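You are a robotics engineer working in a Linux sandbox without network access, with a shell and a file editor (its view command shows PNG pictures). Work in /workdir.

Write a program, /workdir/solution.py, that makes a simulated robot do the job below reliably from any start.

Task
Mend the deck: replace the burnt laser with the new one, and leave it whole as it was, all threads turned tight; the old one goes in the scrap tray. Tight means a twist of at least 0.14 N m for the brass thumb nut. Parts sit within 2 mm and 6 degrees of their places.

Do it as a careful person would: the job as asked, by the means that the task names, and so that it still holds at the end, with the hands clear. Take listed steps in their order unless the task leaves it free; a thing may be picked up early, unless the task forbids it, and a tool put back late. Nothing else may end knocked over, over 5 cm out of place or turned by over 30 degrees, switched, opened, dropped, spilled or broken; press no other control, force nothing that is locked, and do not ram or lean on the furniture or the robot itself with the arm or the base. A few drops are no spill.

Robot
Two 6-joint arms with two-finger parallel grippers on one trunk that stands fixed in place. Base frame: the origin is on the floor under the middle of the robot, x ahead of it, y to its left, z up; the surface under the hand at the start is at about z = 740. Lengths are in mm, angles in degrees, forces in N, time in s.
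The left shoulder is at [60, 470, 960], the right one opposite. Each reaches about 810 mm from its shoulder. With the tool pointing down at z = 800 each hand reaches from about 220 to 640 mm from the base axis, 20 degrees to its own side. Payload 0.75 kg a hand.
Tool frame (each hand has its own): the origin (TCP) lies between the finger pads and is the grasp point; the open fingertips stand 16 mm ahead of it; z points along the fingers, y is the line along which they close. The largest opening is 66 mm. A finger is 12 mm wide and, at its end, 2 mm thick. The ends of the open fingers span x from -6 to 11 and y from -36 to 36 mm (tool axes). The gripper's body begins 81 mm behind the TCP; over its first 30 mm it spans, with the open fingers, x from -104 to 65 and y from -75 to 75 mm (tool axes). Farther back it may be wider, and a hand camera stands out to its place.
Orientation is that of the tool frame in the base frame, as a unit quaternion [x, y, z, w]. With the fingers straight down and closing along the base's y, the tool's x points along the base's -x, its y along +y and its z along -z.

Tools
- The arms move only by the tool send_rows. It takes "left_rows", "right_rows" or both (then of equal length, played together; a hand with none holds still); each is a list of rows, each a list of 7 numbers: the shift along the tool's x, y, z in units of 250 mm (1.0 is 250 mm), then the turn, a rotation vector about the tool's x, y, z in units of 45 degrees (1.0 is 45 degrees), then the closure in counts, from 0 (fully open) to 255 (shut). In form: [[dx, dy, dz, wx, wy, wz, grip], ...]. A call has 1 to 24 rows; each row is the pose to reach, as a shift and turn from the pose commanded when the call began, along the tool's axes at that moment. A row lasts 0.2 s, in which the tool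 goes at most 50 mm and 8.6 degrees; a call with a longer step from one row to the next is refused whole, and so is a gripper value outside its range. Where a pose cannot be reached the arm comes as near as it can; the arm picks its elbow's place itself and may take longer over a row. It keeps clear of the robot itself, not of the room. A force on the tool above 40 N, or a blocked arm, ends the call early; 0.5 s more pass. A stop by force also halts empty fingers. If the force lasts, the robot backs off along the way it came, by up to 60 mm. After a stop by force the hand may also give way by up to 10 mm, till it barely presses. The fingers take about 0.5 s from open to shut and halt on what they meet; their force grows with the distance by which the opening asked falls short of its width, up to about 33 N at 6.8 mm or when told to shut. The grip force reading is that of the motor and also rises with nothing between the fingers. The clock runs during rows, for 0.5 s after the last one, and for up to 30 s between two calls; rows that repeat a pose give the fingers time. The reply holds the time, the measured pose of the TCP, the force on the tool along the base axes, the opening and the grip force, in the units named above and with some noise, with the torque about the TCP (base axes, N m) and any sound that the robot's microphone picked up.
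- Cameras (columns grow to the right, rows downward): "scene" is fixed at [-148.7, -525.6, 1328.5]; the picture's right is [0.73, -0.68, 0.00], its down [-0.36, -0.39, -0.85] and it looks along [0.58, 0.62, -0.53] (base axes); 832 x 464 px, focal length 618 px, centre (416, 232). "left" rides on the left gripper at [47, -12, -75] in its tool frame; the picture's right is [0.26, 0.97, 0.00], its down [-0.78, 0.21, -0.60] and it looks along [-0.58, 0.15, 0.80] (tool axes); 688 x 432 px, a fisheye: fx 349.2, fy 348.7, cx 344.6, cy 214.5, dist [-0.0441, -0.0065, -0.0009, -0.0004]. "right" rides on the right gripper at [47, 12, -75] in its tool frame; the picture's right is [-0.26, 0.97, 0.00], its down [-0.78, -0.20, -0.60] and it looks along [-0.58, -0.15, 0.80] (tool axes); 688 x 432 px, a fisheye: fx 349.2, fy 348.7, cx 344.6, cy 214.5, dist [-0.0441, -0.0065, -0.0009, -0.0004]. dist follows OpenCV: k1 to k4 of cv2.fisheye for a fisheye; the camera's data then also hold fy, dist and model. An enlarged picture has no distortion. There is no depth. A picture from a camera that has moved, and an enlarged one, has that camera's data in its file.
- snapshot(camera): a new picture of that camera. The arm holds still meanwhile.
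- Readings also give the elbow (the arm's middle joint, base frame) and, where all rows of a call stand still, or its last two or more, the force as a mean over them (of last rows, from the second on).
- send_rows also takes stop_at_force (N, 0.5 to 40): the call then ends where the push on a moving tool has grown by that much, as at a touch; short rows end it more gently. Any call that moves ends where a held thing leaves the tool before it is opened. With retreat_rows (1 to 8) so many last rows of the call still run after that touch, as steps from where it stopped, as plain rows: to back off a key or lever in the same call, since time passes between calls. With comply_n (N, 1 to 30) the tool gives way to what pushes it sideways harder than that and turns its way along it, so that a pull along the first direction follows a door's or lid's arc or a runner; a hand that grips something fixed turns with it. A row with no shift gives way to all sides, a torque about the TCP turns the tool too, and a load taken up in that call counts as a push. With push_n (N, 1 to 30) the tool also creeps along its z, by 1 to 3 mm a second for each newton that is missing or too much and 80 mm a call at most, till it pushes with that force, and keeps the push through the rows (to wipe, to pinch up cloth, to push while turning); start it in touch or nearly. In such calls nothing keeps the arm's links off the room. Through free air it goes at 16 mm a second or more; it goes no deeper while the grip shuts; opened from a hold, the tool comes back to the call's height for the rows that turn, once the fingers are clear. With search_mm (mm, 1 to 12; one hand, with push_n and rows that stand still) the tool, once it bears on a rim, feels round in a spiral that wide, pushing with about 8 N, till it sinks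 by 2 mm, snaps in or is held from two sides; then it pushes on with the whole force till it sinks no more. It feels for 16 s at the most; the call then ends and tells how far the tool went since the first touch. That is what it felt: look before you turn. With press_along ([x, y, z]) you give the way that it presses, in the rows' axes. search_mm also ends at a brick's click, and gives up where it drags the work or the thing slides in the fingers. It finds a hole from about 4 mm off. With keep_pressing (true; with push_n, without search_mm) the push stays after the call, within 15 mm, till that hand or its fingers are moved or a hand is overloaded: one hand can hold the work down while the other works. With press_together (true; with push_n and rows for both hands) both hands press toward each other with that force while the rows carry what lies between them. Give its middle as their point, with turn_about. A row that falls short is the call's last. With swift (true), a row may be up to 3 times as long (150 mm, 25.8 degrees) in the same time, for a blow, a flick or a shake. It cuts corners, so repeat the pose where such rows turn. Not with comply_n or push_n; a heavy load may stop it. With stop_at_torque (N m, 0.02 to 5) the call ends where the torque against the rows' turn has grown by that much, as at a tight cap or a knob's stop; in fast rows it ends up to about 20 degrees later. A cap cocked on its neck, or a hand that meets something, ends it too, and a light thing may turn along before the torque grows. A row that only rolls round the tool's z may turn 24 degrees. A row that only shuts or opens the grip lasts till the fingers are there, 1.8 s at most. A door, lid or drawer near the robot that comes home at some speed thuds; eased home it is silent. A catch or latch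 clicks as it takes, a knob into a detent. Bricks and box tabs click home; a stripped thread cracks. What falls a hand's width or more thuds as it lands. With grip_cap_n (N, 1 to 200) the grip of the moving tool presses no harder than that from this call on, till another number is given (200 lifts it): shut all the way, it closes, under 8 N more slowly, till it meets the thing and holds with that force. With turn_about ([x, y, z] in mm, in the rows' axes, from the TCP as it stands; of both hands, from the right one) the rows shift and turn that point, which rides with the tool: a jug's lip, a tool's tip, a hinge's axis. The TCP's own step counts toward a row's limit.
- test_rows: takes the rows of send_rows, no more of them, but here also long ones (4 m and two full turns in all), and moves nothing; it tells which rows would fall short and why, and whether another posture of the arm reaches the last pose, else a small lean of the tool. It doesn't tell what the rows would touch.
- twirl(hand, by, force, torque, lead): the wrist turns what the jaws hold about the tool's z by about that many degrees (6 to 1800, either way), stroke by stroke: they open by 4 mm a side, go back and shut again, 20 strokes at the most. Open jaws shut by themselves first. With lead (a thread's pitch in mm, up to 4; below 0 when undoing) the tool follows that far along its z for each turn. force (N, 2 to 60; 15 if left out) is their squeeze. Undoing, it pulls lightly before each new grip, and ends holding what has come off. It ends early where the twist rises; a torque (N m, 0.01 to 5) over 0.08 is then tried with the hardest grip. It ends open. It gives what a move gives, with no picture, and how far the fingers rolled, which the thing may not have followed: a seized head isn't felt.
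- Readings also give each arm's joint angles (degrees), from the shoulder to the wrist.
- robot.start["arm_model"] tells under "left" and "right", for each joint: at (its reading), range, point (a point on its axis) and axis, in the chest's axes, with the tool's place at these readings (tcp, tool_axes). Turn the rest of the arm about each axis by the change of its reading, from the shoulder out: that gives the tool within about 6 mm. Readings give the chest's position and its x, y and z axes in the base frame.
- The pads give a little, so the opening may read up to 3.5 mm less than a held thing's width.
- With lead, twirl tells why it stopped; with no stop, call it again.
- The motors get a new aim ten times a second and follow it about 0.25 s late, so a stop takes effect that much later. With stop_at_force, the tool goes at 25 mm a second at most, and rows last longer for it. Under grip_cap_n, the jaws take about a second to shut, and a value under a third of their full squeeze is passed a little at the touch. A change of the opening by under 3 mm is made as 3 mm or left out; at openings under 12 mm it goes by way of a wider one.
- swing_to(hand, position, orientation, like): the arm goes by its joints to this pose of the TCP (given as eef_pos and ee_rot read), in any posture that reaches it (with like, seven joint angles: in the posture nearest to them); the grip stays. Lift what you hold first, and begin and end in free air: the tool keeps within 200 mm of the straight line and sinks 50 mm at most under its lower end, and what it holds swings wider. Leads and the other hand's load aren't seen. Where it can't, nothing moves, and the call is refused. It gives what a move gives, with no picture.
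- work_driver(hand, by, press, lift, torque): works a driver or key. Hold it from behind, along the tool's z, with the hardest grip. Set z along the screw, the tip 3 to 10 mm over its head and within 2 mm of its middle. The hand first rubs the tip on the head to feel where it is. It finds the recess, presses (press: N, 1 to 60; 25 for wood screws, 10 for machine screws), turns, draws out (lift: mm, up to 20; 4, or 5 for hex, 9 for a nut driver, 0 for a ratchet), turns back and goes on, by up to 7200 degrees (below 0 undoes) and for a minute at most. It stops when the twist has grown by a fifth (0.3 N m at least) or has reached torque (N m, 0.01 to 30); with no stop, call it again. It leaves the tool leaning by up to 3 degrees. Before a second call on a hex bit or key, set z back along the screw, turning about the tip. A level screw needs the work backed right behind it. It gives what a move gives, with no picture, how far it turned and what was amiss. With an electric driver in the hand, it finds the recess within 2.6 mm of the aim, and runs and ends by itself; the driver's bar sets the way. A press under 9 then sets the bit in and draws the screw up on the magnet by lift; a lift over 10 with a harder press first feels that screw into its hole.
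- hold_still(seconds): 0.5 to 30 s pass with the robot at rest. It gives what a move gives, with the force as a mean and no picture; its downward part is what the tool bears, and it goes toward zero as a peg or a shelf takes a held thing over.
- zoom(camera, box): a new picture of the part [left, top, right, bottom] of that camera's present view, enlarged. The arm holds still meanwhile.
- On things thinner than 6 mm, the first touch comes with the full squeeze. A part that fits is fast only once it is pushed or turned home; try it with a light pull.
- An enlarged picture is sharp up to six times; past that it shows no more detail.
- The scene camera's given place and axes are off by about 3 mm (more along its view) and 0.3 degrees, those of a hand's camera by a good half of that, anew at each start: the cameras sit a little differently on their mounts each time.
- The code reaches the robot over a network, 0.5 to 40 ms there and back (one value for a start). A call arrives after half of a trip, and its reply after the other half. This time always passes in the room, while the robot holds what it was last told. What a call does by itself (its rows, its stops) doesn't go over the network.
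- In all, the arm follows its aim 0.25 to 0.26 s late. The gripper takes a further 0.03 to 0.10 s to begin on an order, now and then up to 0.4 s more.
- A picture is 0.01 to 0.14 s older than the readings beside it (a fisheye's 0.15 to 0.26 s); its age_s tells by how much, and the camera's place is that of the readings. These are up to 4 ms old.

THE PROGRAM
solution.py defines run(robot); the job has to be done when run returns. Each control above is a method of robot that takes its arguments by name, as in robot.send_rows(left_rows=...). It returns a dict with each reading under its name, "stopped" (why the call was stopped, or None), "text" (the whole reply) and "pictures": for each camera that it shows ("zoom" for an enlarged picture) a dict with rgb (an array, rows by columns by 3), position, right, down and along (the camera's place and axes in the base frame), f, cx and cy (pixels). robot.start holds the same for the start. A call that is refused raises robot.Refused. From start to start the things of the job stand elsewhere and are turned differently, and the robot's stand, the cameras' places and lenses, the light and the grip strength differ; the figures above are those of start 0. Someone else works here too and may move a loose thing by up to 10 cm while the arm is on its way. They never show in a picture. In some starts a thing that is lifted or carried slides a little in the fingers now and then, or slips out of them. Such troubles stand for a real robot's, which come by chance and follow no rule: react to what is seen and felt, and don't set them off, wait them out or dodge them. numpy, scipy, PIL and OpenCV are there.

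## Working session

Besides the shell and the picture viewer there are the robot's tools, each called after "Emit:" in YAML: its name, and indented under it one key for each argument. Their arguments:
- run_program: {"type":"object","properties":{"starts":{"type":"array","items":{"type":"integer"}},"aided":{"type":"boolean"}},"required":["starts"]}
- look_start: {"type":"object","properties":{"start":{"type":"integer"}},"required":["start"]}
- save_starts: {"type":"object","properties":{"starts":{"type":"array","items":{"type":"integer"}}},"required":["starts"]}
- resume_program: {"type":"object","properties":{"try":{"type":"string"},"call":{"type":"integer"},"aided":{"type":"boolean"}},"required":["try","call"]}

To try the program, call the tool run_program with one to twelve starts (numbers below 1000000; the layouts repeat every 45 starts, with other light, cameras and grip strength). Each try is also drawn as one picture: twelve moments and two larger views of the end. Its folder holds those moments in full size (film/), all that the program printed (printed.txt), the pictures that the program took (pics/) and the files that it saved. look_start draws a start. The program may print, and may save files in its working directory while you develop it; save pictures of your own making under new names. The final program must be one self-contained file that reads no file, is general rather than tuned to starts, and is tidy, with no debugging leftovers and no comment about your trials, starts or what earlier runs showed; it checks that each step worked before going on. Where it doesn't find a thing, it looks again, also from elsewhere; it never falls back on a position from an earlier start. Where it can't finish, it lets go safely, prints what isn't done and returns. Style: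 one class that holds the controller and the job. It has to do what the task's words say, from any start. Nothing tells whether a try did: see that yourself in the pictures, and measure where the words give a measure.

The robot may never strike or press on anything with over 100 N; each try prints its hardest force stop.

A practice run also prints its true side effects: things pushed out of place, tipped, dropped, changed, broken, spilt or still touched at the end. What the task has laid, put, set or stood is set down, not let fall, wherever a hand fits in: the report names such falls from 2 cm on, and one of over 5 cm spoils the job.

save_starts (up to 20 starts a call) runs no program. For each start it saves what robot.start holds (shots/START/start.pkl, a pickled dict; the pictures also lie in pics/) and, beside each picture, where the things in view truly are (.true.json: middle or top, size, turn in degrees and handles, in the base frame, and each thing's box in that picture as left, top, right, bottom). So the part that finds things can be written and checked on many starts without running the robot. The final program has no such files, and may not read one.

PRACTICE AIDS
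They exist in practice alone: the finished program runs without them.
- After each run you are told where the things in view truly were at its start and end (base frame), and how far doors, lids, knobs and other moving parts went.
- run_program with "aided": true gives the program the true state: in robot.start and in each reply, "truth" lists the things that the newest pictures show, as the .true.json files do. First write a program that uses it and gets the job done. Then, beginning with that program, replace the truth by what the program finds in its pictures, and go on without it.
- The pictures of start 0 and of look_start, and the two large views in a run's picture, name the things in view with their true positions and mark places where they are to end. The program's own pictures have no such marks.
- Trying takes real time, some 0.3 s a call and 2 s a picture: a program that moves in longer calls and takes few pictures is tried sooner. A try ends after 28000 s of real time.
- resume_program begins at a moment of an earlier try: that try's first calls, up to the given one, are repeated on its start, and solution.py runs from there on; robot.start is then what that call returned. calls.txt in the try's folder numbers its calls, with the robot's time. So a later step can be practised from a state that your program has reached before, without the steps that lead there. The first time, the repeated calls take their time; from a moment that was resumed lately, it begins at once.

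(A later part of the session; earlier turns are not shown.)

```bash
cd /workdir && sed -n 800,1200p dev/job.py
```

```text
        if points is not None:
            lens, local = self.robot.start["pictures"][hand], apply(inv(tool @ self.mount[hand]), points)
            radius = np.maximum(norm(local[:, :2], axis=1), 1e-6)
            angle = np.minimum(np.arctan2(radius, local[:, 2]), .85)
            angle = angle * (1 + sum(k * angle ** (2 * i + 2) for i, k in enumerate(lens["dist"])))
            pixels = local[:, :2] * (angle / radius)[:, None] * [lens["f"], lens["fy"]] + [lens["cx"], lens["cy"]]
            low = np.clip(pixels.min(0) - margin, low, high - 90)
            high = np.clip(pixels.max(0) + margin, low + 80, high)
        reply = self.robot.zoom(camera=hand, box=[int(v) for v in (*low, *high)])
        view = prepare(reply["pictures"]["zoom"], tool @ self.mount[hand])
        finger = np.array([(9.5, -.7, 15.5), (-2.3, -.7, 15.5), (9.5, 3, 15.5), (20, -.7, -40), (-22, -.7, -40),
                           (20, 28, -40), (-22, 28, -40), (22, -.7, -68), (-22, -.7, -68), (22, 34, -68)])
        finger[:, 1] += self.width(hand) / 2
        return dict(without(view, [apply(tool, finger * [1, side, 1]) for side in (-1, 1)]), whole=view["hidden"])

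    def calibrate(self, hand):
        """Finds where the camera sits from the fingertips in its picture."""
        if self.mount_score[hand] < .72:
            self.rest()
            tool, edges = self.tool(hand), finger_edges(self.width(hand))
            view = self.zoom(hand, apply(tool, edges[:, :3]), 14)
            pose, score = fit(dict(view, hidden=view["whole"]), edges, tool, 25, (4, 4, 4, .01, .01, .01))
            self.trace("calibrate", hand, score, (inv(pose) @ view["pose"] - self.mount[hand])[:3, 3])
            if score > max(self.mount_score[hand], .55):
                self.mount[hand], self.mount_score[hand] = inv(pose) @ view["pose"], score

    def holder(self, thing):
        return next((hand for hand in HANDS if self.held[hand] is thing), None)

    def seat(self, thing):
        return self.deck @ frame(thing.seat)

    def place(self, thing):
        hand = self.holder(thing)
        if hand is not None:
            return self.tool(hand) @ self.hold[hand]
        return self.seat(thing) if thing.seated else thing.pose

    def hulls(self, things, margin=1):
        return [apply(self.place(thing), corners(np.add(thing.half, margin), thing.top))
                for thing in things if self.place(thing) is not None]

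    def learn(self, hand, seen):
        """Shares a sighting (the tool in the deck's frame) between the deck's place and the joints' offsets."""
        def changed(step):
            """Step: the deck's shift and turn, the change of both arms' bias, and this arm's passing offsets."""
            deck = frame((*step[:2], 0)) @ self.deck @ frame(rotation=yaw(step[2]))
            return deck, (self.bias + step[3:15].reshape(2, 6))[HANDS.index(hand)] + step[15:]

        def error(step):
            deck, offset = changed(step)
            gap = inv(deck @ seen) @ self.forward(hand, q + offset)
            return np.r_[gap[:3, 3], rotvec(gap[:3, :3])]

        q, implied = self.joints(hand), self.tool(hand) @ inv(seen)
        moved = inv(self.deck) @ implied
        if hand in self.sighted and (norm(moved[:2, 3]) > 14 or abs(heading(moved)) > 4):
            self.relocate(implied)
        doubt = block_diag(self.doubt + np.diag(np.r_[.4, .4, .15, np.full(12, .02)] ** 2),
                           np.diag(np.square([.1, .25, .45, .35, .35, .35])))
        step = np.zeros(21)
        for _ in range(3):
            rest = error(step)
            slope = np.transpose([error(step + nudge) - rest for nudge in np.eye(21) * .01]) / .01
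            gain = doubt @ slope.T @ inv(slope @ doubt @ slope.T)
            step = gain @ (slope @ step - rest)
        self.doubt = (doubt - gain @ slope @ doubt)[:15, :15]
        self.deck, self.offset[hand] = changed(step)
        self.bias += step[3:15].reshape(2, 6)
        self.sighted.add(hand)

    def relocate(self, pose, doubt=(4, 4, 1.5)):
        self.deck = flat(pose)
        self.doubt[:3], self.doubt[:, :3] = 0, 0
        self.doubt[:3, :3] = np.diag(np.square(doubt))

    def see_deck(self, hand):
        """Fits the deck in a picture and learns from it where the hand truly is."""
        self.rest()
        looks = [(8, 3, 4, (5, 5, 5, 1, 1, 2), .45)] * (hand in self.sighted) + [(115, 30, 5, (10, 10, 10, 4, 4, 4), .5)]
        for reach, swing, step, doubt, least in looks:
            view = self.zoom(hand, apply(self.deck, corners(DECK_HALF, 22, 22)), 8 + reach / 2)
            view = without(view, self.hulls([thing for thing in self.things if thing is self.held[hand]
                                             or thing is self.bridge and thing.seated]))
            guesses = search(view, OUTLINE, self.deck, grid(reach, step), spins(OUTLINE, swing, step), step) + [self.deck]
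            pose, score = best_fit(view, DECK, guesses, step + 3, doubt)
            self.trace("deck", hand, reach, score, (inv(self.deck) @ pose)[:3, 3], rotvec((inv(self.deck) @ pose)[:3, :3]))
            if score > least:
                self.learn(hand, inv(pose) @ self.tool(hand))
                return
        self.lost_deck = True
        raise RuntimeError("the deck is not where it was")

    def see(self, hand, thing, reach=8, swing=8, guess=None):
        """Looks for a thing near where it should be; gives its pose or None."""
        self.rest()
        guess = self.place(thing) if guess is None else guess
        view = self.zoom(hand, apply(guess, corners(np.add(thing.half, reach), thing.top)), 8)
        if thing is self.held[hand]:
            view["hidden"] = view["whole"]
        elif self.held[hand] is not None:
            view = without(view, self.hulls([self.held[hand]]))
        if tilt(guess) < 20:
            turns = spins(thing.rough, swing * (not thing.round), thing.step)
            guesses = search(view, thing.rough, guess, grid(reach, thing.step), turns, thing.step)
            pose, score = best_fit(view, thing.edges, guesses + [guess], thing.step, thing.doubt)
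        else:
            view, turns = tinted(view, thing), [frame(rotation=guess[:3, :3])]
            guesses = search(view, thing.body, frame(guess[:3, 3]), grid(reach, 1.5), turns, 1.5)
            pose, score = best_fit(view, thing.body, guesses, 1.5, (1.5, 1.5, 1.5, 1.5, 1.5, 1.5))
        self.trace("see", thing.name, score, (inv(guess) @ pose)[:3, 3] if score else 0, rotvec((inv(guess) @ pose)[:3, :3]) if score else 0)
        if score < (.25 if tilt(guess) >= 20 else .33 if thing.round else .45):
            return None
        thing.pose = pose
        if thing is self.held[hand]:
            self.hold[hand] = inv(self.tool(hand)) @ pose
        return pose

    def overview(self, hand):
        """A wide picture, with the known things masked; notes where the mat is bare."""
        view = without(self.zoom(hand), self.hulls(self.things, 3) + [apply(self.deck, corners(np.add(DECK_HALF, 3), 32))])
        warm, shows = warmth(view, CELLS)
        shows &= norm(CELLS - view["pose"][:3, 3], axis=2) < 2.2 * (view["pose"][2, 3] - MAT)
        if shows.sum() > 1000:
            self.blue = min(np.percentile(warm[shows], 8) + .15, -.12)
            self.bare |= shows & (warm < self.blue)
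        return view

    def mat(self, margin):
        """The cells within the mat's outline, widened by a margin."""
        cells = np.zeros_like(self.bare)
        cover(cells, CELLS[cv2.erode(self.bare, np.ones((5, 5))) > 0], 1)
        return (cv2.dilate if margin > 0 else cv2.erode)(cells, np.ones([2 * int(abs(margin) / CELL) + 1] * 2))

    def scan(self, view, thing):
        """Searches a wide picture for a thing that lies anywhere on the mat."""
        shifts = grid((258, 480), thing.step)
        points = apply(BENCH, shifts)
        warm, shows = warmth(view, points + [0, 0, thing.top])
        on_mat = sample(self.mat(9), (points[..., 1::-1] - CELLS[0, 0, 1::-1]) / CELL) > 0
        shifts = shifts[shows & on_mat & (warm > self.blue)]
        if len(shifts) == 0:
            return None
        guesses = search(view, thing.rough, BENCH, shifts, spins(thing.rough, 180, thing.step), thing.step, 8)
        pose, score = best_fit(view, thing.edges, guesses, thing.step, thing.doubt)
        self.trace("scan", thing.name, len(shifts), score, pose[:3, 3] if score else 0, heading(pose) if score else 0)
        return pose if score > .5 else None

    def find_deck(self):
        """Finds the deck with the scene camera or, failing that, with the hands' cameras."""
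        def views():
            if self.deck is None:
                yield prepare(self.robot.start["pictures"]["scene"]), (6, 6, .01, .01, .01, 4), (6, 6, .5)
            for hand in HANDS:
                self.park(hand)
            yield prepare(self.robot.snapshot(camera="scene")["pictures"]["scene"]), (6, 6, .01, .01, .01, 4), (6, 6, .5)
            for hand in HANDS:
                for x, y in ((350, 120), (380, 10)):
                    self.travel(hand, frame((x, y * SIDE[hand], 0), yaw(-50 * SIDE[hand]) @ DOWN), 210)
                    yield self.zoom(hand), (10, 10, 10, 4, 4, 4), (15, 15, 3)

        for view, doubt, spread in views():
            guesses = search(view, OUTLINE, BENCH, grid((200, 260), 6), spins(OUTLINE, 45, 6), 6)
            pose, score = best_fit(view, CHASSIS, guesses, 8, doubt)
            self.trace("find deck", score, pose[:3, 3], heading(pose))
            if score > .47:
                self.relocate(pose, spread)
                self.lost_deck = False
                return
        raise RuntimeError("the deck is not to be seen")

    def lookouts(self):
        """Poses from which, taken together, the hands see all of the mat."""
        for x, y, side in ((-20, 280, 90), (-60, 120, 90), (-110, 200, 0), (20, 170, 180)):
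            for hand in HANDS:
                pose = frame(self.deck[:3, 3] + [x, y * SIDE[hand], 0])
                yield hand, frame(self.vantage(hand, pose, 200)[:3, 3], yaw(-side * SIDE[hand]) @ DOWN)

    def gaze(self, hand, point, height, swing=0):
        """Takes the open hand to where its camera sees a point, from the shoulder's side or swung round from it."""
        rotation = yaw(self.inverse(hand, frame(point, DOWN))[0] + swing)
        self.grip[hand] = 0.0
        spot = self.vantage(hand, frame(point - 55 * rotation[:, 0]), height)[:3, 3]
        self.travel(hand, frame(spot, rotation @ DOWN), height)

    def rounds(self, near):
        """Takes the hands to one lookout after another, beginning at a given place; names the hand each time."""
        for swing in (0, -90, 90) * (near is not None):
            hand = self.nearest(frame(near))
            self.gaze(hand, near, 200, swing)
            yield hand
        for hand, pose in self.lookouts():
            self.grip[hand] = 0.0
            self.travel(hand, pose, 200)
            yield hand

    def find(self, thing):
        """Looks for a thing that stands upright somewhere on the mat."""
        for hand in self.rounds(thing.near):
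            thing.pose = self.scan(self.overview(hand), thing)
            if thing.pose is not None:
                return
        raise RuntimeError(f"the {thing.name} is not to be seen")

    def twins(self, thing):
        return self.hulls([other for other in self.things if other.half == thing.half and other is not thing])

    def leads(self, thing):
        """Places where a part that has gone astray may lie."""
        tried = []
        for hand in self.rounds(thing.near):
            view = tinted(without(self.zoom(hand), self.twins(thing)), thing)
            points = apply(BENCH, grid((258, 480), 3.5) + 20 * UP)
            warm, shows = warmth(view, points)
            shows &= (warm > (.2 if thing.hues else -.2)) & (points[..., 0] < self.leaflet + 5)
            shows &= norm((points - thing.near)[..., :2], axis=2) < (400 if thing.round else 140)
            for point in suspects(view, thing, points[shows]):
                if len(tried) < 8 and all(norm(point - other) > 20 for other in tried):
                    tried.append(point)
                    yield point

    def examine(self, thing, point):
        """Looks at a place from three sides; gives the pose of a part that lies there, in any way, and its score."""
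        hand, views = self.nearest(frame(point)), []
        for swing in (-75, 75, 0):
            self.gaze(hand, point, 115, swing)
            view = self.zoom(hand, point + corners([max(thing.half) + 34] * 2, 12, -12), 4)
            views.append(tinted(without(view, self.twins(thing)), thing))
        pose, score = recognise(views, thing, point, self.random)
        # A part neither sinks into other things nor floats over them.
        points = apply(pose, thing.body[:, :3])
        gap, height = clearance(points, self.obstacles(thing)), points[:, 2].min() - MAT
        self.trace("examine", thing.name, point, score, middle(thing, pose), tilt(pose), "gap", gap, height)
        return pose, score - .04 * max(-4 - gap, -12 - height, min(gap, height) - 7, 0)

    def retrace(self, thing):
        """Finds a part that has fallen, rolled or been moved, and how it lies."""
        finds = []
        for point in chain([(*thing.near[:2], MAT + 15)], self.leads(thing)):
            pose, score = self.examine(thing, np.array(point))
            if score > .35 and norm((middle(thing, pose) - point)[:2]) > 22:
                pose, score = self.examine(thing, middle(thing, pose))
            finds.append((score, pose))
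            if score > .62:
                break
        score, pose = max(finds, key=lambda find: find[0])
        if score < .48:
            raise RuntimeError(f"the {thing.name} is not to be seen")
        thing.pose = pose

    def misplace(self, thing):
        """Notes that a thing is no longer known to be where it was."""
        thing.near = middle(thing, self.place(thing))
        self.held = {hand: None if other is thing else other for hand, other in self.held.items()}
        thing.pose, thing.seated = None, False

    # ---- handling

    def grasp(self, thing, flip=0):
        """The tool's pose in the frame of a part that it grips."""
        along, y, z = thing.grip
        return frame((0, y, z), yaw(thing.side + flip) @ DOWN) @ frame((-along, 0, 0))

    def landing(self, thing, hold):
        """How best to set a part down from a hold, as nearly upright as the hand can lean.

        Gives the cost and, in the part's frame, the directions that point down as it touches and as it then lies.
        """
        choices = []
        for turns, face in [(0, -UP), (2, UP)] + [(1, side) for side in sideways(thing) if abs(side[:2]) @ thing.half < 20]:
            x, y, z = hold[:3, :3] @ face
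            lean = np.clip(np.degrees(np.arctan2(x, z)), -32, 43)
            roll = np.clip(np.degrees(np.arctan2(-y, np.hypot(x, z))), -20, 20)
            down = hold[:3, :3].T @ pitch(lean) @ turn((1, 0, 0), roll) @ UP
            cost = 100 * turns * (thing is not self.burnt) + 3.5 * angle_between(down, face) + .3 * np.hypot(lean, roll)
            choices.append((cost, down, face))
        return min(choices, key=lambda choice: choice[0])

    def obstacles(self, thing):
        """The blocks that make up all but this thing."""
        owners = [(self.place(other), other.blocks) for other in self.things if other is not thing]
        blocks = [(inv(pose @ frame((x, y, top / 2))), (*half, top / 2))
                  for pose, blocks in owners + [(self.deck, DECK_BLOCKS)] if pose is not None for x, y, *half, top in blocks]
        return tuple(map(np.array, zip(*blocks)))

    @staticmethod
    def crowding(thing, place, pose, obstacles):
        """What it costs that a hand round a part comes near other things or near what the part lies on."""
        width = breadth(thing, inv(place) @ pose)
        points = apply(pose, np.vstack([fingers(width), fingers(width + 11), HOUSING]))
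        level = points[:, 2].min() - apply(place, thing.body[:, :3])[:, 2].min()
        return 8 * max(3 - clearance(points, obstacles), 1.5 - level, 0)

    def best_grasp(self, hand, thing, place):
        """The cost and the tool's pose of the least awkward way for a hand to take a part that lies there."""
        choices, obstacles = [], self.obstacles(thing)
        for flip in (0, 180):
            pose, cost = self.leaned(hand, place @ self.grasp(thing, flip), EASY if thing is self.burnt else REACH)
            choices += [(cost + flip / 90, pose)] * (pose is not None)
        if not thing.seated:
            choices += [(30 + cost + .4 * tilt(pose @ frame(rotation=DOWN)), pose)
                        for cost, pose in makeshifts(thing, place) if self.feasible(hand, pose)]
            crowded = [(self.crowding(thing, place, pose, obstacles), cost, pose) for cost, pose in choices]
            choices = [(2 * crowding + cost + self.landing(thing, inv(pose) @ place)[0]
                        + self.random.uniform(0, 10 * self.setbacks), pose) for crowding, cost, pose in crowded if crowding < 60]
        return min(choices, key=lambda choice: choice[0], default=(np.inf, None))

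    def choose_grasp(self, thing, wanted, urge):
        """The hand and the grasp with which to take a part; urge: what it costs not to use the wanted hand."""
        choices, place = [], self.place(thing)
        for hand in HANDS:
            cost, pose = self.best_grasp(hand, thing, place)
            if pose is not None and self.held[hand] is None:
                choices.append((cost + urge * (hand != wanted), hand, inv(place) @ pose))
        if not choices:
            raise RuntimeError(f"the {thing.name} is out of reach")
        self.trace("grasp", thing.name, [(round(c[0]), c[1], tilt(place @ c[2] @ frame(rotation=DOWN)).round()) for c in choices])
        return min(choices, key=lambda choice: choice[0])[1:]

    def sight(self, hand, thing, reach):
        """Makes sure of a thing's place from where the hand is."""
        if thing.seated:
            self.see_deck(hand)
        elif self.see(hand, thing, reach, 1.5 * reach) is None:
            self.misplace(thing)
            raise RuntimeError(f"the {thing.name} is not where it was")

    def straddle(self, hand, thing, grasp):
        """Brings the open fingers down round a part."""
        def goal(height=0):
            pose = self.place(thing) @ grasp
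            way = np.cross(pose[:3, 1], np.cross(UP, pose[:3, 1]))
            return frame(height * way / way[2]) @ pose

        self.grip[hand] = 255 * max(0, 1 - (breadth(thing, grasp) + 11) / 66)
        self.travel(hand, goal(40))
        self.sight(hand, thing, 14)
        self.glide(hand, goal(apply(self.place(thing), thing.body[:, :3])[:, 2].max() - goal()[2, 3] + 22), 12)
        self.sight(hand, thing, 8)
        self.glide(hand, goal(1), 5, ease=True)
        self.settle(hand, goal(), 1.1, 1.5, 1.3, tries=6)
        if norm(self.miss(hand, goal())[:3]) > 3.5:
            raise RuntimeError(f"the fingers did not get round the {thing.name}")

    def clasp(self, hand, thing, press=None):
        self.jaws(hand, 0, press)
        self.trace("clasp", thing.name, self.width(hand))
        if not -4 < self.width(hand) - breadth(thing, inv(self.place(thing)) @ self.tool(hand)) < 1.5:
            raise RuntimeError(f"the fingers missed the {thing.name}")

    def lift(self, hand, thing):
        """Lifts the part that the fingers have closed on and sees how it sits in them."""
        self.hold[hand] = inv(self.tool(hand)) @ self.place(thing)
        self.held[hand], thing.seated = thing, False
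        self.glide(hand, raised(self.tool(hand), thing.entry + 7), 4)
        self.see(hand, thing)

    def pick(self, thing, wanted, urge=38):
        if self.place(thing) is None:
            self.retrace(thing)
        try:
            hand, grasp = self.choose_grasp(thing, wanted, urge)
            self.straddle(hand, thing, grasp)
            self.clasp(hand, thing)
        except RuntimeError:
            if self.setbacks and thing.pose is not None and not thing.seated:
                self.misplace(thing)
            raise
        self.lift(hand, thing)
        return hand

    def let_go(self, hand, thing):
        """Opens the fingers and draws them up off a part."""
        thing.pose, self.held[hand] = self.place(thing), None
        self.jaws(hand, breadth(thing, inv(self.hold[hand])) + 8)
        self.glide(hand, raised(self.tool(hand), 22), 6)

    def put(self, hand, goal):
        """Sets the held part down with the tool at goal."""
        thing = self.held[hand]
        self.glide(hand, raised(goal, 10), 15)
        self.glide(hand, raised(goal, -2.5), 4)
        self.trace("put", thing.name, self.miss(hand, goal))
        if self.miss(hand, goal)[2] < -5:
            raise RuntimeError(f"something lies under the {thing.name}")
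        self.let_go(hand, thing)
        if tilt(thing.pose) > 8 or self.see(hand, thing) is None:
            self.misplace(thing)
            self.retrace(thing)

    def room(self, thing):
        """The cells that a part and the fingers may cover: the bare mat, and a little beyond its edges."""
        free = self.bare | (self.mat(21) & ~self.mat(-3))
        for hull in self.hulls([other for other in self.things if other is not thing], 4):
            cover(free, hull, 0)
        cover(free, apply(self.deck, corners(np.add(DECK_HALF, 5), 0)), 0)
        return free

    def free_spot(self, thing, hold, hand, taker, free):
        """The tool's pose, or None, that lays a part on free cells from which the taker can best pick it up."""
        here, obstacles, other = self.place(thing), self.obstacles(thing), HANDS[1 - HANDS.index(hand)]
```

```bash
cd /workdir && sed -n 1200,1600p dev/job.py
```

```text
        here, obstacles, other = self.place(thing), self.obstacles(thing), HANDS[1 - HANDS.index(hand)]
        room = cv2.distanceTransform(np.pad(free[1:-1, 1:-1], 1), cv2.DIST_L2, 5) * CELL
        radius = np.maximum(self.radius(hand, CELLS), self.radius(taker, CELLS))
        cost = (.04 * norm((CELLS - here[:3, 3])[..., :2], axis=2) + .2 * np.maximum(radius - 550, 0)
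                + .15 * np.maximum(300 - CELLS[..., 0], 0) + 6 * (1 - self.mat(-30))
                + .12 * np.maximum(620 - self.radius(other, CELLS), 0) * (taker == hand))
        usable = (self.mat(-15) > 0) & (self.radius(hand, CELLS) < REACH - 5) & (radius < REACH + 60)
        usable &= CELLS[..., 0] < self.leaflet - 80
        choices = []
        for angle in range(-150, 181, 30):
            touching, lying = (laid(thing, yaw(angle) @ here[:3, :3], down) for down in self.landing(thing, hold)[1:])
            gap = cv2.erode(room, footprint(thing, lying[:3, :3]))
            merit = np.minimum(gap, 20) - 10 * (gap < 5) - cost - .04 * abs(angle)
            merit = np.where(usable & (gap > 0), merit, -np.inf).ravel()
            for cell in np.argsort(-merit)[:np.isfinite(merit).sum():13]:
                spot = frame(CELLS.reshape(-1, 3)[cell])
                goal = spot @ touching @ inv(hold)
                if self.feasible(hand, goal) and self.crowding(thing, goal @ hold, goal, obstacles) < 20:
                    choices.append((merit[cell] - min(self.best_grasp(taker, thing, spot @ lying)[0], 300), goal))
                    break
        self.trace("spot", thing.name, *[((goal @ hold)[:2, 3], heading(goal @ hold), tilt(goal @ hold), merit) for merit, goal in sorted(choices, key=lambda c: c[0])[-1:]])
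        return max(choices, key=lambda choice: choice[0], default=(0, None))[1]

    def set_aside(self, hand, taker):
        """Lays the held part on the mat for the taker. The bridge is hardest to place, so room is kept for it."""
        thing = self.held[hand]
        self.rise(hand)
        self.overview(hand)
        free = self.room(thing)
        if self.bridge.seated and not self.new.seated and not self.setbacks:
            carrier, hold = self.nearest(self.seat(self.bridge)), inv(self.grasp(self.bridge))
            kept = self.free_spot(self.bridge, hold, carrier, carrier, free)
            if kept is not None:
                cover(free, apply(kept @ hold, corners(np.add(self.bridge.half, 4), 0)), 0)
        goal = self.free_spot(thing, self.hold[hand], hand, taker, free)
        if goal is None:
            raise RuntimeError(f"there is no room for the {thing.name}")
        self.travel(hand, goal)
        self.put(hand, goal)

    def held_square(self, hand):
        thing = self.held[hand]
        error = self.grasp(thing) @ self.hold[hand]
        return norm(error[:3, 3]) < 6 and norm(rotvec(error[:3, :3])[:2 if thing.round else 3]) < 7

    def fetch(self, thing, wanted):
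        """Gets a part squarely into the wanted hand, by way of the mat where need be."""
        for count in range(1, 7):
            hand = self.holder(thing) or self.pick(thing, wanted, 38 * count)
            if hand == wanted and (thing is self.burnt or self.held_square(hand)):
                return
            self.set_aside(hand, wanted)
        raise RuntimeError(f"the {thing.name} does not sit squarely in the fingers")

    def height(self, thing, pose=None):
        """How far a part is above its seat."""
        return (inv(self.seat(thing)) @ (self.place(thing) if pose is None else pose))[2, 3]

    def insert(self, hand, rest=0.0):
        """Lines the held part up over its seat and lowers it till it lies rest above it."""
        thing = self.held[hand]
        spin = heading(self.grasp(thing) @ self.hold[hand]) if thing.round else 0

        def goal(height):
            return raised(self.seat(thing), height) @ frame(rotation=yaw(spin)) @ inv(self.hold[hand])

        self.travel(hand, goal(0), CARRY + 5)
        self.see(hand, thing)
        self.see_deck(hand)
        self.glide(hand, goal(thing.entry + 6), 6, ease=True)
        lever = self.radius(hand, self.seat(thing)[:3, 3])
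        for attempt in range(5):
            self.see_deck(hand)
            if attempt < 2 and self.see(hand, thing) is None:
                raise RuntimeError(f"the {thing.name} is not to be seen in the fingers")
            # The last few millimetres are left to the shoulder alone, which does not jerk.
            hover = self.forward(hand, self.inverse(hand, goal(thing.entry - 1)) - np.eye(6)[1] * np.degrees(4.5 / lever))
            point = self.hold[hand][:3, 3]
            if norm(self.miss(hand, hover, point)[:2]) < .5:
                break
            self.settle(hand, hover, .45, 1.3, .9, point)
        self.trace("hover", self.miss(hand, hover, point))
        for depth in (1, 3):
            wanted = self.joints(hand) + np.eye(6)[1] * np.degrees((self.height(thing) - thing.entry + depth) / lever)
            self.send(hand, [self.lead(hand, wanted, np.eye(6)[1], .5)] * 2)
        self.trace("arc", self.miss(hand, goal(0), point))
        self.glide(hand, goal(rest - 1.5), 2)
        self.rest()
        self.trace("down", thing.name, self.miss(hand, goal(rest), point))
        if rest + 2.4 < self.height(thing) < thing.entry - 1.5:
            # A part that is caught in the mouth of its seat finds its own way once the fingers are loosened.
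            low = raised(self.tool(hand), rest + .5 - self.height(thing))
            self.jaws(hand, self.width(hand) + 7)
            self.glide(hand, low, 2)
            self.jaws(hand, 0)
            self.see(hand, thing)
            self.trace("loosened", self.height(thing))
        if self.height(thing) > rest + 2.4:
            raise RuntimeError(f"the {thing.name} did not enter its seat")

    def snap_home(self, hand):
        """Pushes the clip down till it is heard to snap; else lets it go, as it may have slid in the fingers."""
        for force in (19, 24, 29):
            self.rows(hand, np.zeros((7, 6)), None, push_n=force)
            self.trace("push", force, self.height(self.clip), self.state["text"][-60:])
            if "snap" in self.state["text"]:
                return
        self.let_go(hand, self.clip)
        raise RuntimeError("the clip did not snap home")

    def check_seated(self, hand, thing):
        self.see_deck(hand)
        pose = self.see(hand, thing)
        if pose is not None:
            error = inv(self.seat(thing)) @ pose
            if norm(error[:2, 3]) < 1.8 and error[2, 3] < 2.5 and norm(rotvec(error[:3, :3])) < 5:
                return
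        self.misplace(thing)
        raise RuntimeError(f"the {thing.name} does not sit in its place")

    # ---- the nuts

    @staticmethod
    def standing(thing):
        """How far a nut on its stud stands over its seat."""
        return max(THREAD - thing.turned, 0) / 450

    def centre_on(self, hand, thing, along=1.0):
        """Centres the open fingers on a nut on its stud; the deck may have slid meanwhile."""
        height = self.standing(thing)
        guess = raised(self.seat(thing), height)
        pose = self.see(hand, thing, 6, guess=guess)
        if pose is None:
            raise RuntimeError(f"the {thing.name} is not between the fingers")
        ray = pose[:3, 3] + [0, 0, thing.top] - (self.tool(hand) @ self.mount[hand])[:3, 3]
        shift = (pose - guess)[:3, 3]
        self.deck = frame(shift - shift[2] * ray / ray[2]) @ self.deck
        angle = heading(inv(self.deck) @ self.tool(hand))
        goal = self.seat(thing) @ frame((0, 0, thing.grip[2] + height + 1), yaw(angle) @ DOWN) @ frame((-along, 0, 0))
        self.settle(hand, goal, 1.2, 1.8, 1.8)

    def wind_back(self, hand, thing, angle):
        """Opens the fingers and rolls the wrist to this angle for a new grip on a nut."""
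        self.jaws(hand, 2 * thing.half[0] + 14)
        self.roll(hand, angle)
        self.centre_on(hand, thing)

    def unscrew(self, thing):
        """Undoes a nut and lifts it off. Near the thread's end it is tried with a lift before each new grip."""
        hand = self.nearest(self.seat(thing))
        self.straddle(hand, thing, raised(self.grasp(thing), self.standing(thing) + 1))
        for _ in range(12):
            self.wind_back(hand, thing, ROLL)
            self.clasp(hand, thing, 0 if thing.turned < 400 else None)
            start = self.aimed(hand)[5]
            self.roll(hand, -ROLL if thing.turned > 200 else -100)
            thing.turned -= (start - self.aimed(hand)[5]) * (self.width(hand) > 18)
            if thing.turned < 70:
                thing.turned, low = 0.0, self.tool(hand)
                hold = inv(low) @ raised(self.seat(thing), self.standing(thing))
                self.glide(hand, raised(low, 15), 4)
                self.see_deck(hand)
                self.trace("nut height", self.height(thing, self.tool(hand) @ hold))
                if self.height(thing, self.tool(hand) @ hold) > 11:
                    self.held[hand], self.hold[hand], thing.seated = thing, hold, False
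                    self.see(hand, thing)
                    return
                self.glide(hand, low, 4)
                self.see_deck(hand)
        raise RuntimeError(f"the {thing.name} does not come off")

    def screw_down(self, hand, thing):
        """Runs a nut that sits on its stud down until the twist rises."""
        for _ in range(11):
            self.clasp(hand, thing, .3 if thing.turned < 800 else None)
            start = self.joints(hand)[5]
            self.roll(hand, ROLL, 23.9 if thing.turned < 1300 else 14.1, stop_at_torque=.08)
            thing.turned += (self.joints(hand)[5] - start) * (self.width(hand) > 18)
            self.trace("stroke", thing.turned, self.width(hand), self.twist(hand), self.tool(hand)[2, 3] - MAT, bool(self.state["stopped"]))
            if self.state["stopped"] and thing.turned > 1500:
                return
            self.wind_back(hand, thing, -ROLL)
        raise RuntimeError(f"the {thing.name} does not take its thread")

    def twist(self, hand):
        return -self.reading(hand)[:3, 2] @ self.state[hand + "_torque"]

    def inch(self, hand):
        """Turns the wrist a little further and gives the twist against it."""
        self.roll(hand, self.aimed(hand)[5] + 2.5)
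        return self.twist(hand)

    def tighten(self, hand, thing):
        """Turns a seated nut on by small steps while the twist is measured, with no load on the fingertips."""
        self.jaws(hand, 2 * thing.half[0] + 14)
        self.roll(hand, self.inverse(hand, self.seat(thing) @ self.grasp(thing))[5] - 30)
        self.see_deck(hand)
        self.centre_on(hand, thing, 2)
        friction = np.clip(np.mean([self.inch(hand) for _ in range(4)]), .01, .05)
        self.clasp(hand, thing)
        twists, reached = [0, 0], 0
        while len(twists) < 30 and reached < TWIST:
            twists.append(self.inch(hand) - friction)
            reached = max(reached, np.mean(twists[-3:]) * (self.width(hand) > 18))
        self.trace("tighten", friction, reached, np.array(twists[2:]), self.width(hand), self.state[hand + "_ft_force"][2])
        self.rows(hand, [], self.aim[hand], 2 * thing.half[0] + 8)
        self.glide(hand, raised(self.tool(hand), 22), 6)
        if reached < TIGHT:
            raise RuntimeError(f"the {thing.name} is not tight yet")

    # ---- the job

    def survey(self):
        self.find_deck()
        for hand in HANDS:
            self.travel(hand, frame((230, 200 * SIDE[hand], 0), DOWN), 210)
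            self.calibrate(hand)
            pose = self.vantage(hand, self.deck, 170)
            self.travel(hand, pose, 170)
            self.calibrate(hand)
            self.see_deck(hand)
            self.travel(hand, next(pose for h, pose in self.lookouts() if h == hand), 200)
            self.calibrate(hand)
            view = self.overview(hand)
            for thing in (self.tray, self.new):
                if thing.pose is None:
                    thing.pose = self.scan(view, thing)
                    view = without(view, self.hulls([thing], 3))
        self.leaflet = CELLS[cv2.erode(self.bare, np.ones((5, 5))) > 0][:, 0].max() + 20
        self.home = self.deck
        self.trace("leaflet", self.leaflet - self.deck[0, 3])
        for thing in (self.tray, self.new):
            if thing.pose is None:
                self.find(thing)

    def shortfall(self, shift):
        """How far from its shoulder the hardest seat lies once the deck is shifted."""
        seats = np.array([self.seat(thing)[:3, 3] + shift for thing in (*self.nuts, self.bridge, self.burnt)])
        return np.min([self.radius(hand, seats) for hand in HANDS], 0).max()

    def drag(self, target):
        """Slides the deck on the mat by its bridge."""
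        def strain(hand, pose):
            return self.radius(hand, pose[:3, 3])

        hand = min(HANDS, key=lambda hand: max(strain(hand, self.deck), strain(hand, target)))
        farthest = max(self.deck, target, key=partial(strain, hand)) @ frame(self.bridge.seat)
        pose = self.leaned(hand, farthest @ frame((0, 12 * SIDE[hand], 0)) @ self.grasp(self.bridge), EASY)[0]
        if pose is None:
            raise RuntimeError("the deck is out of reach")
        self.straddle(hand, self.bridge, inv(farthest) @ pose)
        self.clasp(hand, self.bridge)
        held = inv(self.tool(hand)) @ self.deck
        try:
            self.glide(hand, target @ inv(held), 4, ease=True)
            self.jaws(hand, 2 * self.bridge.half[0] + 10)
        finally:
            self.relocate(self.tool(hand) @ held)
        self.rise(hand)
        self.see_deck(hand)

    def draw_near(self):
        """Slides the deck towards the robot where the arms would work too near their full reach."""
        free = self.bare.copy()
        cover(free, apply(self.deck, corners(np.add(DECK_HALF, 14), 0)), 1)
        for hull in self.hulls([self.new, self.tray], 2):
            cover(free, hull, 0)
        outline = apply(self.deck, corners(np.add(DECK_HALF, 3), 0))

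        def clear(shift):
            swept = np.zeros_like(free)
            cover(swept, np.vstack([outline, outline + shift]), 1)
            return (swept > free).sum() < 6

        if self.shortfall(0) > 568:
            shifts = sorted(grid(130, 5).reshape(-1, 3), key=lambda shift: max(self.shortfall(shift), 550) + .1 * norm(shift))
            shift = next(filter(clear, shifts), np.zeros(3))
            self.trace("shift", shift, self.shortfall(0), self.shortfall(shift))
            if self.shortfall(shift) < self.shortfall(0) - 8:
                self.drag(frame(shift) @ self.deck)
        if self.shortfall(0) > 590:
            raise RuntimeError("the deck is out of reach")

    def put_back(self):
        for tolerance in (12, 20):
            if norm((self.home - self.deck)[:3, 3]) > tolerance or abs(heading(inv(self.home) @ self.deck)) > 6:
                self.drag(self.home)
        if norm((self.home - self.deck)[:3, 3]) > 25:
            raise RuntimeError("the deck is not back in its place")

    def take_off(self, thing):
        hand = self.nearest(self.seat(thing))
        if thing.seated and thing.round:
            self.unscrew(thing)
        self.set_aside(self.holder(thing) or self.pick(thing, hand), hand)

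    def scrap(self):
        def goal():
            hold, spot = self.hold[hand], frame(raised(flat(self.tray.pose), 4)[:3, 3])
            down = self.landing(self.burnt, hold)[1]
            choices, obstacles = [], self.obstacles(self.burnt)
            for angle in range(-180, 180, 10):
                place = spot @ laid(self.burnt, yaw(angle) @ self.place(self.burnt)[:3, :3], down)
                pose, cost = self.leaned(hand, place @ inv(hold))
                if pose is not None:
                    cost += self.crowding(self.burnt, place, pose, obstacles) + .03 * abs(angle)
                    choices.append((cost, pose))
            if not choices:
                raise RuntimeError("the scrap tray is out of reach")
            return min(choices, key=lambda choice: choice[0])[1]

        if self.tray.pose is None:
            self.find(self.tray)
        hand = self.nearest(self.tray.pose)
        self.fetch(self.burnt, hand)
        self.travel(hand, goal())
        self.sight(hand, self.tray, 20)
        self.travel(hand, goal())
        self.put(hand, goal())
        if np.any(np.abs(middle(self.burnt, inv(self.tray.pose) @ self.burnt.pose)[:2]) > np.subtract(self.tray.half, 10)):
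            raise RuntimeError("the burnt laser is not in the scrap tray")

    def install(self, thing):
        hand = self.nearest(self.seat(thing))
        if not thing.seated:
            self.fetch(thing, hand)
            self.insert(hand)
            if thing is self.clip:
                self.snap_home(hand)
            self.let_go(hand, thing)
            thing.seated = True
        self.check_seated(hand, thing)

    def fasten(self, thing):
        hand = self.nearest(self.seat(thing))
        if thing.seated:
            self.straddle(hand, thing, raised(self.grasp(thing), self.standing(thing) + 1))
        else:
            self.fetch(thing, hand)
            self.insert(hand, 5)
            self.held[hand], thing.seated, thing.turned = None, True, 0.0
        self.screw_down(hand, thing)
        self.tighten(hand, thing)

    def recover(self):
        """Frees the hands from the work after a step has gone wrong."""
        for hand in HANDS:
            if hand not in self.parked:
                if self.held[hand] is None and self.grip[hand] > 250:
                    self.jaws(hand, self.width(hand) + 10)
                self.rise(hand)
        if self.lost_deck:
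            self.find_deck()

    def attempt(self, step, tries=6):
        for count in range(tries):
            try:
                self.setbacks = count
                if count:
                    self.recover()
                step()
                return True
            except (RuntimeError, self.robot.Refused) as trouble:
                print(f"{self.state['time']:.0f} s: {trouble}")
        return False

    def empty_hands(self):
        for hand in HANDS:
            if self.held[hand] is not None:
                self.set_aside(hand, hand)

    def withdraw(self):
        for hand in HANDS:
            self.park(hand)

    def steps(self):
        covers = [*self.nuts, self.bridge, self.clip]
        return [("find the deck and the parts", self.survey), ("draw the deck within reach", self.draw_near),
                *[(f"take off the {thing.name}", partial(self.take_off, thing)) for thing in covers],
                ("put the burnt laser in the scrap tray", self.scrap),
                *[(f"fit the {thing.name}", partial(self.install, thing)) for thing in (self.new, self.clip, self.bridge)],
                *[(f"fasten the {thing.name}", partial(self.fasten, thing)) for thing in self.nuts],
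                ("push the deck back", self.put_back)]

    def work(self):
        steps = self.steps()
        while steps and self.attempt(steps[0][1]):
            steps.pop(0)
        self.attempt(self.empty_hands, 3)
        self.attempt(self.withdraw, 3)
        print("Not done: " + "; ".join(name for name, _ in steps) if steps else "The deck is mended.")


def run(robot):
    Repair(robot).work()
```

Emit:
resume_program:
  try: "051_start43"
  call: 247
  aided: true

```text
start 43: the program ran to its end; ended at 1279 s after 265 calls; force stops 0; side effects: none; picture: runs/052_start43/film.png
truly, at the start (base frame, mm): new laser middle [427.0, -110.0, 756.0], turned -87.0 degrees; clamp bridge middle [365.0, 10.0, 798.0], turned -90.0 degrees; laser clip middle [365.0, -26.0, 782.0], turned -90.0 degrees; brass thumb nut middle [365.0, 80.0, 808.0], turned -90.0 degrees; brass thumb nut middle [365.0, -60.0, 808.0], turned -90.0 degrees; burnt laser middle [365.0, -16.0, 776.0], turned -90.0 degrees; scrap tray top [349.0, 177.0, 752.0], turned 72.0 degrees; drive deck chassis middle [365.0, 10.0, 779.0], turned -90.0 degrees; blue job tray middle [325.0, 10.0, 767.0], turned -90.0 degrees; leaflet middle [580.0, 10.0, 873.0], turned -90.0 degrees; scrap tray middle [349.0, 177.0, 759.0], turned 72.0 degrees
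truly, at the end (base frame, mm): new laser middle [362.0, -225.0, 756.0], turned -170.0 degrees; clamp bridge middle [264.0, 214.0, 756.0], turned -120.0 degrees; laser clip middle [325.0, -167.0, 755.0], turned -90.0 degrees; brass thumb nut middle [376.0, 248.0, 755.0], turned 11.0 degrees; brass thumb nut middle [349.0, -121.0, 755.0], turned 22.0 degrees; burnt laser middle [349.0, 175.0, 760.0], turned -90.0 degrees; scrap tray top [349.0, 177.0, 752.0], turned 72.0 degrees; scrap tray middle [349.0, 177.0, 759.0], turned 72.0 degrees; white parts box inner wall middle [272.0, -700.0, 741.0], turned to 0.0 degrees (shut 90.0, open 0.0); white parts box wall top middle [272.0, -725.0, 741.0], turned to -0.0 degrees (shut 90.0, open 0.0); white parts box left front ear middle [381.0, -748.0, 741.0], turned to -0.0 degrees (shut 90.0, open 0.0); white parts box front wall middle [272.0, -751.0, 741.0], turned to -0.0 degrees (shut 90.0, open 0.0)
truly, parts that move: white parts box inner wall turns from 90 (shut) to 0 (open) degrees: 0 at the start, 0 to 0 on the way, 0 at the end; white parts box wall top turns from 90 (shut) to 0 (open) degrees: -0 at the start, -0 to -0 on the way, -0 at the end; white parts box left front ear turns from 90 (shut) to 0 (open) degrees: -0 at the start, -0 to -0 on the way, -0 at the end; white parts box front wall turns from 90 (shut) to 0 (open) degrees: -0 at the start, -0 to -0 on the way, -0 at the end
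```

```bash
cd /workdir && cat dev/e23.py; cat dev/wrap.py; cat dev/e22.py; cat dev/inject.py; cat rv.sh; cat runs/052_start43/printed.txt | cut -c1-200 | head -60
```

```text
def MAIN(d):
    thing = next(t for t in d.things if t.pose is None and not t.seated)
    hand = d.nearest(d.seat(thing)); t = d.state['time']
    d.recover()
    ok = d.attempt(partial(d.fetch, thing, hand))
    d.trace('RESULT', thing.name, ok, d.state['time'] - t, [(x['centre'], x['yaw'], x.get('tilt')) for x in d.robot.r.snapshot(camera=hand)['truth'] if 'centre' in x and x['name'].endswith(thing.name.split()[-1] if 'laser' not in thing.name else thing.name)]); d.robot.n += 1
    d.attempt(d.empty_hands); d.attempt(d.withdraw)


import pickle, traceback, copy
np.set_printoptions(precision=2, suppress=True, linewidth=250)
class Spy:
    def __init__(s, robot, first=0):
        s.r = robot; s.n = first; s.start = robot.start; s.Refused = robot.Refused; s.last = None; s.log = open('trace.txt', 'w'); s.calls = []; s.owner = None; s.watch = False
    def __getattr__(s, name):
        def f(**k):
            out = getattr(s.r, name)(**k); s.n += 1; s.last = out
            extra = [l for l in out['text'].split('\n') if l.startswith(('heard', 'stopped', 'row ')) or 'short' in l]
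            s.calls.append(dict({k2: out[k2] for k2 in out if k2 not in ('pictures', 'text', 'truth')}, n=s.n, name=name, args=k, extra=extra))
            if s.watch and name == 'send_rows':
                t = s.r.snapshot(camera='scene')['truth']
                print('   #%d' % s.n, [(x['name'][:10], x['centre'], x['yaw']) for x in t if 'centre' in x and s.watch in x['name']], *[(out[h + '_eef_pos'], out[h + '_ft_force'], out[h + '_gripper_width']) for h in HANDS if h + '_rows' in k], file=s.log, flush=True)
            if extra: print('   #%d' % s.n, name, extra, file=s.log, flush=True)
            return out
        return f
class Dev(Repair):
    views = []; marks = {}
    def trace(s, *a):
        print('%6.1f #%d' % (s.state['time'], s.robot.n), *[np.round(v, 2) if isinstance(v, (np.ndarray, float, np.floating)) else v for v in a], file=s.robot.log, flush=True)
    def zoom(s, hand, points=None, margin=10):
        v = Repair.zoom(s, hand, points, margin)
        s.views.append(dict({k: v[k] for k in v if k not in ('smooth', 'rgb', 'hidden', 'whole')}, n=s.robot.n, hand=hand, tool=s.tool(hand), mount=s.mount[hand].copy(), read=s.reading(hand), t=s.state['time'], width=s.width(hand), truth=s.robot.last.get('truth'), deck=s.deck,
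                            places={t.name: s.place(t) for t in s.things}, held=getattr(s.held[hand], 'name', None), mask=np.packbits(v['hidden'])))
        return v
    def learn(s, hand, seen):
        Repair.learn(s, hand, seen)
        t = [t for t in s.robot.last.get('truth') or [] if 'drive deck' in t['name'] and 'centre' in t]
        s.trace('    est', s.deck[:2, 3], heading(s.deck), 'true', t and (t[0]['centre'][:2], t[0]['yaw'] + 90), s.offset[hand])
    def rows(s, hand, steps, aim, opening=None, **o):
        n = len(s.robot.calls); before = s.aim[hand]
        try: Repair.rows(s, hand, steps, aim, opening, **o)
        finally:
            if len(s.robot.calls) > n: s.robot.calls[n].update(hand=hand, aim=aim, before=before, q=s.joints(hand), play=s.slack[hand].copy(), held=getattr(s.held[hand], 'name', None), who=[f.name for f in traceback.extract_stack()[-5:-1]])
    def snap(s):
        return copy.deepcopy({k: v for k, v in s.__dict__.items() if k not in ('robot', 'state')})
    def attempt(s, step, tries=6):
        name = getattr(step, '__name__', None) or step.func.__name__ + ' ' + step.args[0].name
        s.marks[name] = (s.robot.n, s.snap()); s.trace('=====', name)
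        return Repair.attempt(s, step, tries)
    def recover(s):
        t = s.robot.r.snapshot(camera='scene').get('truth') or []
        s.trace('!!!!! recover', [(x['name'], x['centre'], x['yaw'], x.get('tilt')) for x in t if 'centre' in x and x['name'].split()[-1] in ('nut', 'laser', 'clip', 'bridge', 'chassis')]); s.robot.n += 1; s.marks['recover %d' % s.robot.n] = (s.robot.n, s.snap()); Repair.recover(s)
    def steps(s):
        steps = Repair.steps(s)
        return steps[FIRST:LAST]
def run(robot):
    d = Dev(Spy(robot))
    if RESUME:
        d.robot.n, state = pickle.load(open(f'/workdir/runs/{RESUME[0]}/log.pkl', 'rb'))[1][RESUME[1]]
        d.__dict__.update(state)
        if 'left' not in robot.start.get('pictures', {}): d.robot.start = dict(robot.start, pictures=pickle.load(open('/workdir/shots/0/start.pkl', 'rb'))['pictures'])
    d.robot.watch = globals().get('WATCH')
    try: globals().get('MAIN', Dev.work)(d)
    finally:
        pickle.dump((d.views, d.marks, d.snap()), open('log.pkl', 'wb')); pickle.dump(d.robot.calls, open('calls.pkl', 'wb'))
def MAIN(d):
    rng = np.random.default_rng(SEED + int(abs(sum(d.robot.start['left_eef_pos'])) * 10))
    for name, step in d.steps():
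        if not d.attempt(step): return
    for thing in PLAN(d):
        hand = d.nearest(d.seat(thing)); get = partial(d.fetch, thing, hand)
        if not d.attempt(get): break
        try:
            d.rise(hand); here = d.tool(hand); there = d.seat(thing) @ d.grasp(thing); share = rng.uniform(.35, 1.1)
            at = blend(here, there, share); at[:2, 3] += rng.normal(0, 12, 2)
            d.travel(hand, at, CARRY + 5)
            d.state = d.robot.send_rows(**{hand + '_rows': [[0] * 6 + [255 * max(0, 1 - (d.width(hand) + 8) / 66)]]})
            d.trace('INJECT', thing.name, (d.place(thing) - d.deck)[:3, 3])
            d.call('send_rows', **{hand + '_rows': [[0] * 6 + [255]]})
        except RuntimeError as e: print(e)
        t = d.state['time']; d.marks['drop %d' % d.robot.n] = (d.robot.n, d.snap())
        d.recover()
        ok = d.attempt(get)
        d.trace('RESULT', thing.name, ok, d.state['time'] - t, [(x['centre'], x['yaw'], x.get('tilt')) for x in d.robot.r.snapshot(camera=hand)['truth'] if 'centre' in x and x['name'].endswith(thing.name.split()[-1] if 'laser' not in thing.name else thing.name)]); d.robot.n += 1
        if ok: d.attempt(d.empty_hands)
        else: d.attempt(d.empty_hands); break
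    d.attempt(d.withdraw)
_rows, _examine = Dev.rows, Dev.examine
RNG = []
def rows(s, hand, steps, aim, opening=None, **o):
    if not RNG: RNG.append(np.random.default_rng(SEED + int(abs(sum(s.robot.start['left_eef_pos'])) * 10)))
    thing, rng = s.held[hand], RNG[0]
    if thing is not None and opening is None and not o and len(steps) >= 3 and s.aim[hand] is not None and len(RNG) <= MOST:
        if rng.random() < RATE * len(steps) * WEIGHT.get(thing.name.split()[-1], 1):
            k = rng.integers(1, len(steps)); P = s.tool(hand) @ frame(steps[k - 1][:3], turn(steps[k - 1][3:], 1)) @ s.hold[hand]
            if P[2, 3] - MAT > 12 and (thing.seat is None or norm((P - s.seat(thing))[:2, 3]) > 6 or s.height(thing, P) > thing.entry + 2):
                RNG.append(0)
                R = [[*np.divide(x[:3], 250), *np.divide(x[3:], 45), 255] for x in steps[:k]]
                R.append(R[-1][:6] + [255 * max(0, 1 - (s.width(hand) + 8) / 66)])
                s.state = s.robot.send_rows(**{hand + '_rows': np.array(R).tolist()})
                s.trace('INJECT', thing.name, (s.place(thing) - s.deck)[:3, 3])
                s.aim[hand] = None
                s.call('send_rows', **{hand + '_rows': [[0] * 6 + [255]]})
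                raise RuntimeError('injected')
    _rows(s, hand, steps, aim, opening, **o)
def examine(s, thing, point):
    pose, score = _examine(s, thing, point)
    s.trace('    truth', [(x['centre'], x['yaw'], x.get('tilt')) for x in s.robot.last.get('truth') or [] if 'centre' in x and x['name'].endswith(thing.name.split()[-1] if 'laser' not in thing.name else thing.name)], 'deck', s.deck[:2, 3])
    s.views[-1]['examine'] = (thing.name, point, pose)
    return pose, score
Dev.rows, Dev.examine = rows, examine
#!/bin/bash
for d in /workdir/runs/$1_start${2:-*}; do echo "== $(basename $d)"; grep -h "INJECT\|RESULT\|left the tool\|examine\|truth\|out of reach" $d/trace.txt | sed "s/\.0\b//g; s/; the commanded.*//; s/'//g; s/  */ /g" | cut -c1-${3:-170}; done
```

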